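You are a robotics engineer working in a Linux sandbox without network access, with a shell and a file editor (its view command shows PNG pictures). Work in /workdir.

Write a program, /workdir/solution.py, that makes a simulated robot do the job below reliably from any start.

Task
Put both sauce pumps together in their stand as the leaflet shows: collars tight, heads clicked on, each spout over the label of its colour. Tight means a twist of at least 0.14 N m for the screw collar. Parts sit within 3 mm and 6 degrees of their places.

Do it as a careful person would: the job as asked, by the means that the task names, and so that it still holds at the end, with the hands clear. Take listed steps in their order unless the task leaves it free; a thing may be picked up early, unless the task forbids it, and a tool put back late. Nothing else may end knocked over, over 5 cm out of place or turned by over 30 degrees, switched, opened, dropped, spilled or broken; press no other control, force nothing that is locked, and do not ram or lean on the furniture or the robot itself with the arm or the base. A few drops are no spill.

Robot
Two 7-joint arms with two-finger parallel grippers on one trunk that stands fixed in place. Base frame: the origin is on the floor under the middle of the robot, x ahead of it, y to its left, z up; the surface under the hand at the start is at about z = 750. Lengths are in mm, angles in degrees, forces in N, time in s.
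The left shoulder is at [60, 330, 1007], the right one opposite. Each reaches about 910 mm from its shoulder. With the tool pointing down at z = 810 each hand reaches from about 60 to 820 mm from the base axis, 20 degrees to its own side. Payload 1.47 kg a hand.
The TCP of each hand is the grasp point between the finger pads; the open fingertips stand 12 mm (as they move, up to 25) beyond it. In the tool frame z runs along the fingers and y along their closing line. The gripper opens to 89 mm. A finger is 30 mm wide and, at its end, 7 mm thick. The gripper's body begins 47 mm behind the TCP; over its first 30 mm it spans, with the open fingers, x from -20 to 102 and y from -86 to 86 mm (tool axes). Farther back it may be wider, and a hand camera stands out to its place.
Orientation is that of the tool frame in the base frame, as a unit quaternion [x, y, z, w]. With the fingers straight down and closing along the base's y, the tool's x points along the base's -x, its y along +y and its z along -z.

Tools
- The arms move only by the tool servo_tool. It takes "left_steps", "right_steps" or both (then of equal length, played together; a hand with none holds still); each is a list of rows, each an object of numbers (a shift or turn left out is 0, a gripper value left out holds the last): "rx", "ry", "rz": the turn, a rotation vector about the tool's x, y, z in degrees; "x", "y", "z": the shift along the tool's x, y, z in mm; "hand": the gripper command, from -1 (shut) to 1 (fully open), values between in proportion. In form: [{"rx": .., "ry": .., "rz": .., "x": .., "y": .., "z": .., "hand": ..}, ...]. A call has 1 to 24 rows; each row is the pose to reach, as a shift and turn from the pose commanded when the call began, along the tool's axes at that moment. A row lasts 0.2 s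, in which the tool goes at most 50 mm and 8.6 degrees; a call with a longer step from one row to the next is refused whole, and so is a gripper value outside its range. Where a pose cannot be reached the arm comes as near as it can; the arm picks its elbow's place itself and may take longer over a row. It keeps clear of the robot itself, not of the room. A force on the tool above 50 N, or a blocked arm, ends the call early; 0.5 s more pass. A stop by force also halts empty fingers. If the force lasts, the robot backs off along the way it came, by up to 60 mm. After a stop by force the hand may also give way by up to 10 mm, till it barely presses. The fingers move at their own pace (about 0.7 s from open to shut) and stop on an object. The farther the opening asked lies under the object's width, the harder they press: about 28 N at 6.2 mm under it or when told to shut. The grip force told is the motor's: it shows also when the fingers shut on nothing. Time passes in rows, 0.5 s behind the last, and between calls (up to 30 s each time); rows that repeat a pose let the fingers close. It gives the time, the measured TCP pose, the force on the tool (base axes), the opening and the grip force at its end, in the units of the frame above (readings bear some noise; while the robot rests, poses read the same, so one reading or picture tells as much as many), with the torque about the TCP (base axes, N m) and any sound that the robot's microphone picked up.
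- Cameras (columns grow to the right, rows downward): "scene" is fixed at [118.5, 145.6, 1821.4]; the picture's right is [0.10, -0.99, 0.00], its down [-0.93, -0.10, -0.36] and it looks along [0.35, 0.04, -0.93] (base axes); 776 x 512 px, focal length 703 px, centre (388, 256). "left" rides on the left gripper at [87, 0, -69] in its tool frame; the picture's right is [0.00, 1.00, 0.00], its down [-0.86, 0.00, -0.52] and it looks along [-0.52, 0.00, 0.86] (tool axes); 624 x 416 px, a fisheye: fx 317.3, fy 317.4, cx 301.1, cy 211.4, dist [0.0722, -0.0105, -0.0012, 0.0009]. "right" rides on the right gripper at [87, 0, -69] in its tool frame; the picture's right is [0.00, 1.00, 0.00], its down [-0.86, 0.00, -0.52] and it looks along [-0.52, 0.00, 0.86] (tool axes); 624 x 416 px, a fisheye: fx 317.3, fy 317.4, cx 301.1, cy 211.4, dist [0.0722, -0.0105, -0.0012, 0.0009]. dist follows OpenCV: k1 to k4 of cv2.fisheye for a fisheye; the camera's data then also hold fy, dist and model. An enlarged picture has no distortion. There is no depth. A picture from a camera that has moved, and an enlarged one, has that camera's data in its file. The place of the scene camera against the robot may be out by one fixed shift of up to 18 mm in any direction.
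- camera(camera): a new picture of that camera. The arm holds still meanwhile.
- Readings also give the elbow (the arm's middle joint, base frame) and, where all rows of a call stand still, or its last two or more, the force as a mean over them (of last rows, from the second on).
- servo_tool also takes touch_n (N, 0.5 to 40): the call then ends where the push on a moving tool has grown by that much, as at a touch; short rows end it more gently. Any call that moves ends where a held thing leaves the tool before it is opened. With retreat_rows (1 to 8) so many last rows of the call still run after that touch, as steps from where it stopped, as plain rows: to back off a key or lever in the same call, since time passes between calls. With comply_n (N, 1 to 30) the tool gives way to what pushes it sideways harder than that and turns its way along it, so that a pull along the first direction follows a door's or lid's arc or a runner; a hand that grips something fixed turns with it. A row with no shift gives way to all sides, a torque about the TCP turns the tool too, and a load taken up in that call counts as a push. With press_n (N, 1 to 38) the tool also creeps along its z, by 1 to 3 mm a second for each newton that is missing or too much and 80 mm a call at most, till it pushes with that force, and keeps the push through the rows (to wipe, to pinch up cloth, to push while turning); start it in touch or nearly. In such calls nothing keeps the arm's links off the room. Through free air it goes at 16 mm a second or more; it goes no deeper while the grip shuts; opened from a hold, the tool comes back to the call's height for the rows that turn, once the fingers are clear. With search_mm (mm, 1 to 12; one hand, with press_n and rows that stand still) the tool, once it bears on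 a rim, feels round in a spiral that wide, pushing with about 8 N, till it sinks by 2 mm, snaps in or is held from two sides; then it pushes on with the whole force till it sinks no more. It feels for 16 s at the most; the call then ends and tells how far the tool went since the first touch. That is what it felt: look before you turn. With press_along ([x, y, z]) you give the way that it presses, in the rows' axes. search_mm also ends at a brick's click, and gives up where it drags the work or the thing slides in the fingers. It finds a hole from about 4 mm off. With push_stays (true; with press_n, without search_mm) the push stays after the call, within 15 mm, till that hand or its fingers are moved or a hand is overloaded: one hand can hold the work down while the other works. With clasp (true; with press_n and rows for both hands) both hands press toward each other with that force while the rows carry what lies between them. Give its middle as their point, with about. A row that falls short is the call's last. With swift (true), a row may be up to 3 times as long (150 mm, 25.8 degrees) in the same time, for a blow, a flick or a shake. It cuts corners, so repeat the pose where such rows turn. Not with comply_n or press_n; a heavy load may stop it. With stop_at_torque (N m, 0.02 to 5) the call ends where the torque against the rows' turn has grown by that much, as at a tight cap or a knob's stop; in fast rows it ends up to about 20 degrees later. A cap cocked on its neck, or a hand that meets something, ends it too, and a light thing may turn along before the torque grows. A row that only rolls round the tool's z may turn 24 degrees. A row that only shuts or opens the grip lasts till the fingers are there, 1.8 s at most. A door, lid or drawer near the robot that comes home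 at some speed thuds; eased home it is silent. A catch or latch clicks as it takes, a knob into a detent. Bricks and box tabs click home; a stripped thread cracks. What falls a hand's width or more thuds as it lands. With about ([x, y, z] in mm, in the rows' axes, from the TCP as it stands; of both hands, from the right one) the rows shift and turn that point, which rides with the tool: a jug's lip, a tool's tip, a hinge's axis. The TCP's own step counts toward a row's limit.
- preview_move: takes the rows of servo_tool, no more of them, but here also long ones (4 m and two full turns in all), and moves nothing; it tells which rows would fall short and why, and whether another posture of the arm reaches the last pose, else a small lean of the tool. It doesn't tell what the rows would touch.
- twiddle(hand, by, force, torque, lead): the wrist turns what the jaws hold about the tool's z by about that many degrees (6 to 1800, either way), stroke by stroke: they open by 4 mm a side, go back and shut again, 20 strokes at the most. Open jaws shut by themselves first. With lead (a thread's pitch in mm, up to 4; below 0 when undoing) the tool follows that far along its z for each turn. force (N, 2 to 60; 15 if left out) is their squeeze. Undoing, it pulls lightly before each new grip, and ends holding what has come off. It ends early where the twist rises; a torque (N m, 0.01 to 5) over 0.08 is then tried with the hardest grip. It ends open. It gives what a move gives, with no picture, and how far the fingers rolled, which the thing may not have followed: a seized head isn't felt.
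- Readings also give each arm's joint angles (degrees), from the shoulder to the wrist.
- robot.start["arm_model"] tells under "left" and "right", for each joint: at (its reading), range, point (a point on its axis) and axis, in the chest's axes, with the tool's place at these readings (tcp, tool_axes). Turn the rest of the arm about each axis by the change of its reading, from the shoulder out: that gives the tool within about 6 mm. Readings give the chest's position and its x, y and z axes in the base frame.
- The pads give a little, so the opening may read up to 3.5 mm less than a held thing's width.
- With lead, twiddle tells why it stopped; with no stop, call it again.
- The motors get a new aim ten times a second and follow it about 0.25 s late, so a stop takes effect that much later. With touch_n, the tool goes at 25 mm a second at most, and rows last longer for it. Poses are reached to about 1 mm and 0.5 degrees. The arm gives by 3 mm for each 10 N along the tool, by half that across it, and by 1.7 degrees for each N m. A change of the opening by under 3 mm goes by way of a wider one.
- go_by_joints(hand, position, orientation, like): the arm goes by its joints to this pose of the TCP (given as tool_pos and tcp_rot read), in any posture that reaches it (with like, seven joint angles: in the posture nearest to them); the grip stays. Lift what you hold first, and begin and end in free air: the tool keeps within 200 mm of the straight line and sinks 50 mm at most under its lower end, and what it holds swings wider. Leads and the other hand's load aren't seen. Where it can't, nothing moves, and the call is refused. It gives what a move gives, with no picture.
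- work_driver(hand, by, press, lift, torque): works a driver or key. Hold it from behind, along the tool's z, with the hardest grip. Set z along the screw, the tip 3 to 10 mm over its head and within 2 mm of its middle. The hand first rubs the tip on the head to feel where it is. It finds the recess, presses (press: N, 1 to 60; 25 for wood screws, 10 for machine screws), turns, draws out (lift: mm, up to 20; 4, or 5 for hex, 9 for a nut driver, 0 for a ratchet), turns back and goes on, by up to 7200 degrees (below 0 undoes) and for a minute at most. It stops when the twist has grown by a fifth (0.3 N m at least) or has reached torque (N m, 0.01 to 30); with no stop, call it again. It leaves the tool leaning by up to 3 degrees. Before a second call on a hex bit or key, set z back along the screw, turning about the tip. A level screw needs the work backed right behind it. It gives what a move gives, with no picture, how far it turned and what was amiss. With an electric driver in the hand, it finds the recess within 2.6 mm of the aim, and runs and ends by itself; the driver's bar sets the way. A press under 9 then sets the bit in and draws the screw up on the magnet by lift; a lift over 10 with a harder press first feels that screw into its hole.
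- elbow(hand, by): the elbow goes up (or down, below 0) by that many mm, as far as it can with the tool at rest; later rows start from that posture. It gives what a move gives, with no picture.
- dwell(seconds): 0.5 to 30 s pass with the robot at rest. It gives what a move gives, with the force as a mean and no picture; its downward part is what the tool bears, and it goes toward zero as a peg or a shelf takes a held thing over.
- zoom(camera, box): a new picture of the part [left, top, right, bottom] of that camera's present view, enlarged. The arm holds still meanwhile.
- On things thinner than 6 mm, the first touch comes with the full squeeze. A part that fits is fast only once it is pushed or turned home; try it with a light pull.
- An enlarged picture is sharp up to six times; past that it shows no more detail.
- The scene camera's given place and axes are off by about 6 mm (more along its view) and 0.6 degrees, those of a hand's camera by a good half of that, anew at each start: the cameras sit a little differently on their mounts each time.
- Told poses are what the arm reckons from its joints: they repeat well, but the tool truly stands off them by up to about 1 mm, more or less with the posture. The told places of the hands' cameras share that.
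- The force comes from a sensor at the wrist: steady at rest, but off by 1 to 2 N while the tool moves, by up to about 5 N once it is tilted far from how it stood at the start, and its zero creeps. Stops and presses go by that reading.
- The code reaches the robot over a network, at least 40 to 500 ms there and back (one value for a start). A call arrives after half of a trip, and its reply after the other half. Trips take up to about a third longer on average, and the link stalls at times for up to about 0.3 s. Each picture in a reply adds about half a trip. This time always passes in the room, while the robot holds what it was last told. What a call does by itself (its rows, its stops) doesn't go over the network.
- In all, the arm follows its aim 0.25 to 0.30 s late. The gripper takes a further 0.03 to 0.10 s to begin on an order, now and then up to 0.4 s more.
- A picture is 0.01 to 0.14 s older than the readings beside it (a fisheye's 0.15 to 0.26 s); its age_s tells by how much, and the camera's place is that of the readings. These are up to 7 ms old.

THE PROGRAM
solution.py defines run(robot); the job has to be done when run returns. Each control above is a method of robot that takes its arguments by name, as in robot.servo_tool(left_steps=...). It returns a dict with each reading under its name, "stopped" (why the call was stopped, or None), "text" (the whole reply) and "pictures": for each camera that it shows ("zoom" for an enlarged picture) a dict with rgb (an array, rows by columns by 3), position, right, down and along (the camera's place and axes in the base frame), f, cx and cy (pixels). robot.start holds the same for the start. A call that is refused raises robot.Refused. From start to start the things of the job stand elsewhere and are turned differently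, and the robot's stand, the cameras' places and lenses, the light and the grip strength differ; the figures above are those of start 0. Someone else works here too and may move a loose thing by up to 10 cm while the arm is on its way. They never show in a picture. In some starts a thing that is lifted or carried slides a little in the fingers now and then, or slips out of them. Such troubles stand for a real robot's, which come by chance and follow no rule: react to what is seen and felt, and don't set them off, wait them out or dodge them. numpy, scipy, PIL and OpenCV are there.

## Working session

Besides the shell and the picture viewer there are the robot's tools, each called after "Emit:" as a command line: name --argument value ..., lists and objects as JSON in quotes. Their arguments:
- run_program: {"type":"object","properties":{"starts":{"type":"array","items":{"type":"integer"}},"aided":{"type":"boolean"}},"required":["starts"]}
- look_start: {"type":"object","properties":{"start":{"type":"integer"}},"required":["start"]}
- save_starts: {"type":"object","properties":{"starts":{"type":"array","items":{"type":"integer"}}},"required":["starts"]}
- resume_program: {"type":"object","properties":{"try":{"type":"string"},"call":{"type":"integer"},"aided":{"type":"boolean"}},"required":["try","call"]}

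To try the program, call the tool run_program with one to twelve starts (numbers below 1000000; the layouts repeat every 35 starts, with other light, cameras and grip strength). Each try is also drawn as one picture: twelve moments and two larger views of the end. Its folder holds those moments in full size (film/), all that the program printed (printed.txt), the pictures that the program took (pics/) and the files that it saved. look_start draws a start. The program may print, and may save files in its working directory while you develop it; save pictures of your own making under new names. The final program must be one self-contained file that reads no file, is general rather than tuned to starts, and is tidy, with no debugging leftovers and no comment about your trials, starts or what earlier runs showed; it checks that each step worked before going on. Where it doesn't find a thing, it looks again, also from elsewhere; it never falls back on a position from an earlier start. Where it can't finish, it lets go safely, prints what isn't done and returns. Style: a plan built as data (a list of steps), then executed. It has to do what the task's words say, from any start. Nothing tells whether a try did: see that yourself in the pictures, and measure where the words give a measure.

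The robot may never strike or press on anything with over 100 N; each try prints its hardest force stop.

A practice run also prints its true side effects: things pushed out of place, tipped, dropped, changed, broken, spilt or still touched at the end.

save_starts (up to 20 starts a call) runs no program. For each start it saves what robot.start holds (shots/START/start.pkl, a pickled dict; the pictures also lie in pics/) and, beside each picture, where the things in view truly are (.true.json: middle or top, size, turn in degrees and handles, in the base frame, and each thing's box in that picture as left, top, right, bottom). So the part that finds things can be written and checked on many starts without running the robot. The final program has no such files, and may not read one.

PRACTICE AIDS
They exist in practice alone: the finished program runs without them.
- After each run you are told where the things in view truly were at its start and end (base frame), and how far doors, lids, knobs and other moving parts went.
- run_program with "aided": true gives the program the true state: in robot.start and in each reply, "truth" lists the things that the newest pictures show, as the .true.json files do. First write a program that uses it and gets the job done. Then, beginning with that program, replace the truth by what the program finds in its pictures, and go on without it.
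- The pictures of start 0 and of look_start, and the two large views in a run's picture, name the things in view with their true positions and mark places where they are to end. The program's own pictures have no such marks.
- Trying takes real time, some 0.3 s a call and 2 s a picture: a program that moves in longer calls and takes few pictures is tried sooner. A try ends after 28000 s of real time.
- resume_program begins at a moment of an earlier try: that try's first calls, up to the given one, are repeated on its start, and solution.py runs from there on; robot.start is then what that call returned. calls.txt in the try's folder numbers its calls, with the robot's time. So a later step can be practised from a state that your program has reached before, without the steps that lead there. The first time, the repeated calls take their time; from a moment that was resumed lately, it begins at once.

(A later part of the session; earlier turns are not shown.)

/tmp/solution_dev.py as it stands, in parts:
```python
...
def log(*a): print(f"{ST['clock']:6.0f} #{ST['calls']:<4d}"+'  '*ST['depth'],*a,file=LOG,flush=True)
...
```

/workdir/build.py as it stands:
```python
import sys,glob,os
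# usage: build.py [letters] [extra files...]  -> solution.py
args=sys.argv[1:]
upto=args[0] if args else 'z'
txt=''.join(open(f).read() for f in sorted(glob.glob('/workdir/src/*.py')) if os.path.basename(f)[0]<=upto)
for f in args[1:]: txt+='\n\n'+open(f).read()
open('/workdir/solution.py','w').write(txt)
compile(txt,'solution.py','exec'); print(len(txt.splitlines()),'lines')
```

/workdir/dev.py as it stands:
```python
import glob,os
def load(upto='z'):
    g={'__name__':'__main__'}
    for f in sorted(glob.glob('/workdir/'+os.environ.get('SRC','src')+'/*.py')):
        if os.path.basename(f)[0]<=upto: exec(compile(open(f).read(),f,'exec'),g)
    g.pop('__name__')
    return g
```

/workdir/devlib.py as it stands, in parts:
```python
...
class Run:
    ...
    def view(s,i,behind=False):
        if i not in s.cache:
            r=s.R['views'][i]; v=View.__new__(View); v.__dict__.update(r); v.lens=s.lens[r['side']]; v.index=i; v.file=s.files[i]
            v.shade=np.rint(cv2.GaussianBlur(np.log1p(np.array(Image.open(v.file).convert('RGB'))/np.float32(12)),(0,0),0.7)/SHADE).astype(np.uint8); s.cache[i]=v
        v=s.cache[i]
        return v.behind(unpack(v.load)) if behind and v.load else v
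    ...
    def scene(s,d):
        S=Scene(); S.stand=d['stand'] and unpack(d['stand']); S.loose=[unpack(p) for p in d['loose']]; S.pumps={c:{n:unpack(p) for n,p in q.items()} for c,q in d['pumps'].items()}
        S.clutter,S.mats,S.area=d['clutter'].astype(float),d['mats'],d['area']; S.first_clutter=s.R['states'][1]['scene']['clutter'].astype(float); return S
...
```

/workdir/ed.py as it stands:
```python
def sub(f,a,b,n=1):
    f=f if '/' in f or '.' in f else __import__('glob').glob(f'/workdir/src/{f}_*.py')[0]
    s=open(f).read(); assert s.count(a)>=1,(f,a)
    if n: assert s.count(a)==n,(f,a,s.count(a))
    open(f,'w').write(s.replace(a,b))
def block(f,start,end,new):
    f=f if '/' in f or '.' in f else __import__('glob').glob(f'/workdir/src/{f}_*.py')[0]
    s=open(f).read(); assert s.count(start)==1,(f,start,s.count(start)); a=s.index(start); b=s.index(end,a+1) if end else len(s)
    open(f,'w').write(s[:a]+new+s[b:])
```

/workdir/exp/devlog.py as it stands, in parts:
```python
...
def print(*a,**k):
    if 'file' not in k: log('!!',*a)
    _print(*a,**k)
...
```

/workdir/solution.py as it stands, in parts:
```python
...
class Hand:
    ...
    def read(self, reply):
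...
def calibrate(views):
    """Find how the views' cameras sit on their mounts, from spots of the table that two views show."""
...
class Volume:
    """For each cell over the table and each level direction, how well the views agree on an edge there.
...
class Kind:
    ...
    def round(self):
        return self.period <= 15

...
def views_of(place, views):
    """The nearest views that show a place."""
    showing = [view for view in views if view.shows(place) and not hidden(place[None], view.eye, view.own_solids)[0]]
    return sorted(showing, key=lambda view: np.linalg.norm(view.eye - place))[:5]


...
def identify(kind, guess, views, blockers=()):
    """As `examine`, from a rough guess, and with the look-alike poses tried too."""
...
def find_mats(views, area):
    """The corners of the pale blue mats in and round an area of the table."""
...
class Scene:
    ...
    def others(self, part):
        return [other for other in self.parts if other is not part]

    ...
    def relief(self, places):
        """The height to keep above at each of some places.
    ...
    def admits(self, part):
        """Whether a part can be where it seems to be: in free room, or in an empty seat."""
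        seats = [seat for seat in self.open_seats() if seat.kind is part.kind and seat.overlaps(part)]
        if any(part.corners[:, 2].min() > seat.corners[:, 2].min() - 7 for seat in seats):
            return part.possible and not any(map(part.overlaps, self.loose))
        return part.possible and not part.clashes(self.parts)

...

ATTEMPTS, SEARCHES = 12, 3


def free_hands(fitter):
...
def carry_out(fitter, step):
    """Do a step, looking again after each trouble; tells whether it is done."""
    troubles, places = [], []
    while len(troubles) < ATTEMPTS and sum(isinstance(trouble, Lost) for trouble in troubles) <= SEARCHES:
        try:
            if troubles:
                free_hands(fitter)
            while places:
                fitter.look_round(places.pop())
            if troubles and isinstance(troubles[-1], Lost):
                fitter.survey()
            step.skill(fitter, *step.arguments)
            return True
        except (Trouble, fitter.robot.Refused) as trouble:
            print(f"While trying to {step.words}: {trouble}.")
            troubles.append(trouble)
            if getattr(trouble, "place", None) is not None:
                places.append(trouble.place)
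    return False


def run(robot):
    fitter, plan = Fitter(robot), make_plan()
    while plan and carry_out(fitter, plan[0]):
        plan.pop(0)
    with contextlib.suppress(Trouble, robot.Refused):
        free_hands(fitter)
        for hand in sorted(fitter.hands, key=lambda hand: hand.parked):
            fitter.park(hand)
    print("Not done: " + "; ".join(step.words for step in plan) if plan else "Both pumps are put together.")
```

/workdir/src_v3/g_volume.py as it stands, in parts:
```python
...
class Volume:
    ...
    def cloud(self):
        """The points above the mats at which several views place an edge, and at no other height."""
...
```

```bash
cd /workdir && cat src/f_calib.py src/g_volume.py; python3 - <<'E'
import ast,re,collections
src=open('/workdir/solution.py').read(); t=ast.parse(src)
names=collections.Counter(re.findall(r'[A-Za-z_]\w*',src))
defs=[n.name for n in ast.walk(t) if isinstance(n,(ast.FunctionDef,ast.ClassDef))]+[x.id for n in ast.walk(t) if isinstance(n,ast.Assign) for tt in n.targets for x in ast.walk(tt) if isinstance(x,ast.Name)]+[a.asname or a.name for n in t.body if isinstance(n,(ast.Import,ast.ImportFrom)) for a in n.names]
print('unused:',[d for d in set(defs) if names[d]<2])
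E
```

```text
# ---------------------------------------------------------------- the cameras' true places

class Grain:
    """The fine pattern of the table's top in a view, and where it is clear of other things."""

    SPAN = 400

    def __init__(self, view):
        self.corner, size = np.rint(view.eye[:2]).astype(int) - self.SPAN, (2 * self.SPAN,) * 2
        self.to_ray = inverse(view.matrix) @ view.plane_map((0, 0))
        grey = view.flatten(12 * np.expm1(SHADE * view.shade[..., 1]), self.corner, size)
        xs, ys = np.meshgrid(*(np.arange(-self.SPAN, self.SPAN),) * 2)
        usable = (view.flatten(view.clear, self.corner, size) > 0) & (np.hypot(xs, ys) < self.SPAN - 20)
        smooth = cv2.GaussianBlur(grey, (0, 0), 4)
        usable &= np.abs(smooth - np.percentile(smooth[usable], 30)) < 35
        self.pattern = ((cv2.GaussianBlur(grey, (0, 0), 1.0) - smooth) / (smooth + 10)).astype(np.float16)
        usable = np.argwhere(cv2.erode(usable.astype(np.uint8), np.ones((49, 49))).T) + self.corner
        self.spots = set(map(tuple, usable[(usable % 20 == 0).all(axis=1)]))

    def patch(self, spot, half):
        x, y = spot - self.corner
        return self.pattern[y - half:y + half + 1, x - half:x + half + 1].astype(np.float32)


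def match_patch(first, second, spot, search):
    """How far the pattern round a spot lies shifted in another view, or None."""
    likeness = cv2.matchTemplate(second.patch(spot, 20 + search), first.patch(spot, 20), cv2.TM_CCOEFF_NORMED)
    _, best, _, (a, b) = cv2.minMaxLoc(likeness)
    if best < 0.6 or min(a, b) < 1 or max(a, b) >= 2 * search:
        return None
    r = likeness[b - 1:b + 2, a - 1:a + 2]
    twist = (r[0, 0] + r[2, 2] - r[0, 2] - r[2, 0]) / 4
    curvature = np.array([[r[1, 0] + r[1, 2] - 2 * best, twist], [twist, r[0, 1] + r[2, 1] - 2 * best]])
    if np.linalg.eigvalsh(curvature).max() > -0.02:
        return None
    return [a - search, b - search] - np.linalg.solve(curvature, [(r[1, 2] - r[1, 0]) / 2, (r[2, 1] - r[0, 1]) / 2])


def matching_rays(views, search):
    """Pairs of views, and in each the ray to the same spot of the table."""
    pairs, rays = [], []
    for (i, first), (j, second) in itertools.combinations(enumerate(map(Grain, views)), 2):
        for spot in first.spots & second.spots:
            found = match_patch(first, second, spot, search)
            if found is not None:
                pairs.append((i, j))
                rays.append((first.to_ray @ (*spot, 1), second.to_ray @ (*(spot + found), 1)))
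    return np.array(pairs), np.array(rays)


MARBLE = np.array([68, 68, 65.6])


def balance_colours(views):
    """Find the gains with which each camera shows the table's top in its true colour."""
    for lens in {view.lens for view in views}:
        shades = np.vstack([view.shade[::6, ::6][view.clear[::6, ::6] > 0] for view in views if view.lens is lens])
        low, high = np.percentile(shades[:, 1], (15, 45))
        seen = 12 * np.expm1(SHADE * shades[(shades[:, 1] >= low) & (shades[:, 1] <= high)].mean(axis=0))
        lens.gains = MARBLE / seen


def calibrate(views):
    """Find how the views' cameras sit on their mounts, from spots of the table that two views show."""
    lenses = list({view.lens: None for view in views})
    which = np.array([lenses.index(view.lens) for view in views])
    told = np.array([view.told for view in views])

    def misses(offsets, pairs, rays):
        frames = (told @ np.array([nudge(six) for six in offsets.reshape(-1, 6)])[which])[pairs]
        ways, eyes = np.einsum("nkij,nkj->nki", frames[..., :3, :3], rays), frames[..., :3, 3]
        spots = eyes[..., :2] + ways[..., :2] * (TABLE - eyes[..., 2:]) / ways[..., 2:]
        restraint = offsets * np.tile([0.1] * 3 + [1] * 3, len(lenses))
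        return np.concatenate([(spots[:, 0] - spots[:, 1]).ravel(), restraint])

    for search in (16, 4):
        pairs, rays = matching_rays(views, search)
        if len(pairs) < 30:
            return
        found = optimize.least_squares(misses, np.zeros(6 * len(lenses)), loss="soft_l1", f_scale=0.4,
                                       args=(pairs, rays))
        for number, (lens, six) in enumerate(zip(lenses, found.x.reshape(-1, 6))):
            lens.offset, lens.known = nudge(six), (which[pairs] == number).any(axis=1).sum() >= 80


# ---------------------------------------------------------------- level edges in space

def cluster(points, distance):
    """The number of each point's cluster."""
    tree = spatial.KDTree(points)
    return csgraph.connected_components(tree.sparse_distance_matrix(tree, distance), directed=False)[1]


def without_specks(points):
    """The points in clusters of some size, which has to be the larger the higher they float."""
    clusters = cluster(points, 9)
    return points[np.bincount(clusters)[clusters] >= np.maximum(6, (points[:, 2] - MAT) / 4)]


class FlatEdges:
    """A view's edges as seen from straight above: maps at 2 mm a pixel on the table, and a list of the strong ones."""

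    SPAN, BINS = 330, 8

    def __init__(self, view):
        self.eye = view.eye
        corner, size = view.eye[:2] - self.SPAN, (2 * self.SPAN,) * 2
        shade = SHADE * view.flatten(view.shade, corner, size)
        gx, gy = cv2.Sobel(shade, -1, 1, 0, scale=0.25), cv2.Sobel(shade, -1, 0, 1, scale=0.25)
        cos2, sin2 = (cv2.GaussianBlur(part.sum(axis=2), (0, 0), 0.7) for part in (gx * gx - gy * gy, 2 * gx * gy))
        power, normal = np.hypot(cos2, sin2), np.arctan2(sin2, cos2) / 2
        xs, ys = np.meshgrid(*(np.arange(n, dtype=np.float32) for n in size))
        seen = cv2.erode(view.flatten(view.clear, corner, size), np.ones((7, 7)))
        seen &= np.hypot(xs - self.SPAN, ys - self.SPAN) < min(self.SPAN - 2, 1.1 * (view.eye[2] - TABLE))
        strength = seen * power / (power + (2 * FAINT) ** 2)
        for side in (-1, 1):
            beside = cv2.remap(power, xs + side * np.cos(normal), ys + side * np.sin(normal), cv2.INTER_LINEAR)
            strength *= power >= beside
        way = (normal / math.pi + 0.5) * self.BINS
        planes = [(255 * strength * np.clip(1.67 - 1.25 * np.abs(wrap(way - k, self.BINS)), 0, 1)).astype(np.uint8)
                  for k in range(self.BINS)]
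        planes = [cv2.resize(cv2.dilate(plane, np.ones((3, 3))), (self.SPAN,) * 2, interpolation=cv2.INTER_AREA)
                  for plane in planes]
        self.planes = np.dstack(planes[:4]), np.dstack(planes[4:]), 255 * seen[::2, ::2]
        strong = strength > 0.4
        self.spots = np.column_stack([xs[strong], ys[strong]]) - self.SPAN
        self.ways = np.rint(way[strong]).astype(np.int8) % self.BINS

    def scale(self, z):
        """How much larger than on the table things look at this height."""
        return (self.eye[2] - TABLE) / (self.eye[2] - z)


class Volume:
    """For each cell over the table and each level direction, how well the views agree on an edge there.

    Its cloud holds the points above the mats that the views place at one height and at no other.
    """

    CELL, LAYER, SLABS = 2.0, 4.0, 20  # a slab is two layers thick
    LEVELS = TABLE + LAYER * np.arange(52)

    def __init__(self, views):
        eyes = np.array([view.eye[:2] for view in views])
        self.low = eyes.min(axis=0) - 230
        self.size = tuple(int(v) for v in (np.ptp(eyes, axis=0) + 460) / self.CELL)
        self.edges = np.zeros((self.SLABS, FlatEdges.BINS, *self.size[::-1]), np.uint8)
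        flats = [FlatEdges(view) for view in views]
        supports = [np.zeros((len(flat.spots), len(self.LEVELS)), np.uint8) for flat in flats]
        for k, z in enumerate(self.LEVELS):
            total = np.zeros((*self.size[::-1], FlatEdges.BINS + 1), np.uint16)
            for flat in flats:
                self.add(total, flat, z)
            level = (total[..., :-1] / np.maximum(total[..., -1:] / np.float32(255), 3)).astype(np.uint8)
            for flat, support in zip(flats, supports):
                cells = np.rint((flat.eye[:2] + flat.spots / flat.scale(z) - self.low) / self.CELL).astype(int)
                x, y = np.clip(cells, 0, np.array(self.size) - 1).T
                support[:, k] = level[y, x, flat.ways]
            near = self.edges[max(0, (k - 1) // 2):(k + 1) // 2 + 1]
            np.maximum(near, np.ascontiguousarray(level.transpose(2, 0, 1)), out=near)
        self.cloud = self.condense(flats, supports)

    def add(self, total, flat, z):
        scale = flat.scale(z)
        ends = (flat.eye[:2] + side * flat.SPAN / scale for side in (-1, 1))
        first, last = (np.clip((end - self.low) / self.CELL, 0, self.size).astype(int) for end in ends)
        if (last > first).all():
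            origin = flat.SPAN - 0.5 + scale * (self.low + first * self.CELL - flat.eye[:2])
            to_flat = np.column_stack([scale * self.CELL * np.eye(2), origin]) / 2
            total[first[1]:last[1], first[0]:last[0]] += np.dstack([
                cv2.warpAffine(plane, to_flat, tuple(last - first), flags=cv2.INTER_LINEAR | cv2.WARP_INVERSE_MAP)
                for plane in flat.planes])

    def condense(self, flats, supports):
        votes, layers = [], np.arange(len(self.LEVELS))
        for flat, support in zip(flats, supports):
            best = support.argmax(axis=1)
            rival = np.where(np.abs(layers - best[:, None]) > 4, support, 0).max(axis=1)
            sure = (support.max(axis=1) > np.maximum(90, rival + 15.0)) & (best > 3)
            heights = self.LEVELS[best[sure], None]
            points = np.hstack([flat.eye[:2] + flat.spots[sure] / flat.scale(heights), heights])
            votes.append(np.unique(np.rint(points / self.LAYER), axis=0))
        cells, count = np.unique(np.vstack(votes), axis=0, return_counts=True)
        return without_specks(cells[count >= 2] * self.LAYER)

    def search(self, shape, frames, count, region=None):
        """The best places for a shape in any of these poses over the origin: anywhere, or among some points."""
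        rim = math.ceil(shape.radius / self.CELL) + 1
        first, last = np.full(2, rim), np.array(self.size) - rim
        if region is not None:
            cells = ((region[:, :2] - self.low) / self.CELL).astype(int)
            first, last = np.maximum(first, cells.min(axis=0)), np.minimum(last, cells.max(axis=0))
        width, height = last - first
        if min(width, height) < 8:
            return []
        best, winner = np.full((height, width), -1, np.float32), np.zeros((height, width), np.int16)
        for number, frame in enumerate(frames):
            _, places, ways, _ = outline_from(shape, frame, 1e5 * Z, shape.solids[:0], steepest=0.75)
            cells = np.unique(np.rint(np.column_stack([
                np.clip((places[:, 2] - TABLE) / self.LAYER / 2 - 0.25, 0, self.SLABS - 1),
                np.arctan2(ways[:, 1], ways[:, 0]) / math.pi * FlatEdges.BINS,
                places[:, :2] / self.CELL + first])).astype(int), axis=0)
            cells = cells[np.random.default_rng(0).permutation(len(cells))[:80]]
            total = np.zeros((height, width), np.uint16)
            for slab, way, x, y in cells:
                total += self.edges[slab, way % FlatEdges.BINS, y:y + height, x:x + width]
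            score = total.astype(np.float32)
            score = (score - cv2.blur(score, (15, 15))) / (255 * len(cells))
            winner[score > best] = number
            best = np.maximum(best, score)
        peaks = np.argwhere(best == cv2.dilate(best, np.ones((7, 7))))
        peaks = peaks[np.argsort(-best[tuple(peaks.T)])[:count]]
        return [shift(*(self.low + self.CELL * (first + (x, y)))) @ frames[winner[y, x]] for y, x in peaks]
unused: ['run']
```

```bash
cd /workdir && export OMP_NUM_THREADS=1 OPENBLAS_NUM_THREADS=1 PYTHONPATH=.:$PYTHONPATH && python3 - <<'E'
from ed import *
sub('l','''ATTEMPTS, SEARCHES = 12, 3
''','''ATTEMPTS, SEARCHES = 12, 3
SETBACKS = (Trouble, ValueError, LookupError, spatial.QhullError, cv2.error)  # pictures that show too little give these
''')
sub('l','''except (Trouble, fitter.robot.Refused) as trouble''','''except (*SETBACKS, fitter.robot.Refused) as trouble''')
sub('l','''contextlib.suppress(Trouble, robot.Refused)''','''contextlib.suppress(*SETBACKS, robot.Refused)''')
E
python3 build.py l; awk 'length>120' solution.py; cat > t_smoke.py <<'E'
from devlib import *
R=Run('028_start125'); sc=R.R['scenes'][2]; V=[R.view(i) for i in sc['views']]
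t=time.time(); calibrate(V[:10]); print([l.offset[:3,3] for l in R.lens.values()],[o[:3,3] for o in R.R['offsets'].values()])
vol=Volume(V); print(vol.cloud.shape,time.time()-t)
S=R.scene(R.R['states'][1]['scene']); print([m.round() for m in find_mats(V,S.area)],S.mats)
for p in S.loose:
    q=identify(p.kind,p.frame,views_of(p.middle,V),S.others(p)); S2=copy.copy(S); S2.loose=[o for o in S.loose if o is not p]
    print(p.kind.name,round(p.belief,2),round(q.belief,2),round(p.tilt),S2.admits(p))
print(S.relief(np.array([[371,465,0.],[100,100,0]])))
E
python3 t_smoke.py && python3 t_plan.py 028_start107 | cut -c1-260
```

```text
2475 lines
[array([ 1.1 ,  0.25, -0.46]), array([-4.95, -3.32,  4.53])] [array([ 0.33, -0.25,  0.21]), array([-4.88, -4.46,  2.75])]
(4934, 3) 8.52202033996582
[array([[-35., 712.],
       [124., 559.],
       [306., 747.],
       [147., 901.]]), array([[372., 319.],
       [543., 148.],
       [729., 334.],
       [558., 505.]])] [array([[-34.9 , 713.3 ],
       [123.19, 558.8 ],
       [306.3 , 746.17],
       [148.21, 900.67]]), array([[372.63, 318.84],
       [543.63, 147.84],
       [729.13, 333.34],
       [558.13, 504.34]])]
red head 2.39 2.13 1 True
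green head 2.32 2.09 1 True
ball 1.93 1.57 0 True
collar 1.84 1.64 1 True
plunger 1.88 1.9 0 True
ball 1.95 1.63 0 True
lid 1.87 1.75 7 True
barrel 1.85 1.43 0 True
collar 1.79 1.71 1 True
barrel 1.73 1.65 1 True
plunger 1.55 1.2 1 True
spring 1.27 1.11 2 True
jar 1.14 1.19 94 False
jar 2.17 2.08 0 True
lid 2.08 1.87 0 True
spring 2.23 1.04 0 True
[805.58 768.  ]
028_start107
  jar [703. 465. 802.] t0 2s 0.7 l w52.0 lean 0->0 tip [-0.  0. 54.] to [660. 251. 758.] t0
  jar [728. 576. 800.] t8 0s 2.4 l w52.0 lean 12->15 tip [ 0. -9. 56.] to [649. 160. 758.] t0
  lid [593. 436. 767.] t0 2s 0.6 l w54.0 lean 0->0 tip [-0.  0.  6.] to [660. 251. 840.] t0
  lid [597. 541. 767.] t0 0s 0.7 l w54.0 lean 0->0 tip [0. 0. 6.] to [649. 160. 840.] t0
  barrel [589. -63. 812.] t0 1s 0.0 l w26.8 lean 0->0 tip [-0. -0. 94.] to [660. 251. 766.] t0
  barrel [ 782. -349.  765.] t87 1s 21.4 r w26.8 lean 20->19 tip [ 4.  1. 61.] to [538. 318. 763.] t87 | 2s 10.8 l w26.8 lean 42->45 tip [-2.  0. 49.] to [602. 467. 758.] t0 | 0s 0.0 l w26.8 lean 0->0 tip [-0. -0. 94.] to [649. 160. 766.] t0
  ball [ 475. -155.  758.] t0 1s 4.1 l w14 lean 0->0 tip [-6.  0.  2.] to [660. 251. 768.] t0
  ball [762. -81. 757.] t0 3s 6.3 r w14 lean 15->30 tip [ 7. -0.  6.] to [651. 160. 768.] t0
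  spring [514.  74. 782.] t0 3s 1.8 l w18.6 lean 0->0 tip [ 0. -0. 47.] to [660. 251. 775.] t0
  spring [645.  56. 782.] t1 0s 1.8 l w18.6 lean 1->0 tip [ 0.  0. 47.] to [649. 160. 775.] t0
  plunger [538. 173. 784.] t0 3s 0.1 l w10.0 lean 0->0 tip [-0. -0. 52.] to [660. 251. 837.] t0
  plunger [ 654. -284.  756.] t95 2s 12.2 r w20.3 lean 5->2 tip [4. 0. 6.] to [544.  17. 761.] t92 | 3s 7.2 l w10.0 lean 47->45 tip [ 5.  0. 49.] to [649. 160. 837.] t0
  collar [783. 191. 757.] t2 2s 2.5 l w37.2 lean 14->15 tip [ 4. -4.  9.] to [660. 251. 868.] t0
  collar [471. -83. 763.] t14 0s 0.4 l w37.2 lean 14->0 tip [0. 0. 4.] to [649. 160. 868.] t0
  head [ 570. -318.  764.] t0 5s 7.4 l w32.9 lean 30->30 tip [ 5. -1. 12.] to [665. 487. 758.] t0 | 0s 0.3 l w32.9 lean 0->0 tip [-0. -0. 11.] to [660. 251. 894.] t0
  head [ 725. -311.  763.] t1 3s 7.0 r w32.9 lean 1->0 tip [ 0. -0. 11.] to [482.  84. 750.] t0 | 0s 0.3 l w32.9 lean 0->0 tip [ 0.  0. 11.] to [649. 160. 894.] t0
```

```bash
cd /workdir && cp -r src src_v9 && cp solution.py solution_v9.py && grep -c "log(" solution.py
```

```text
2
```

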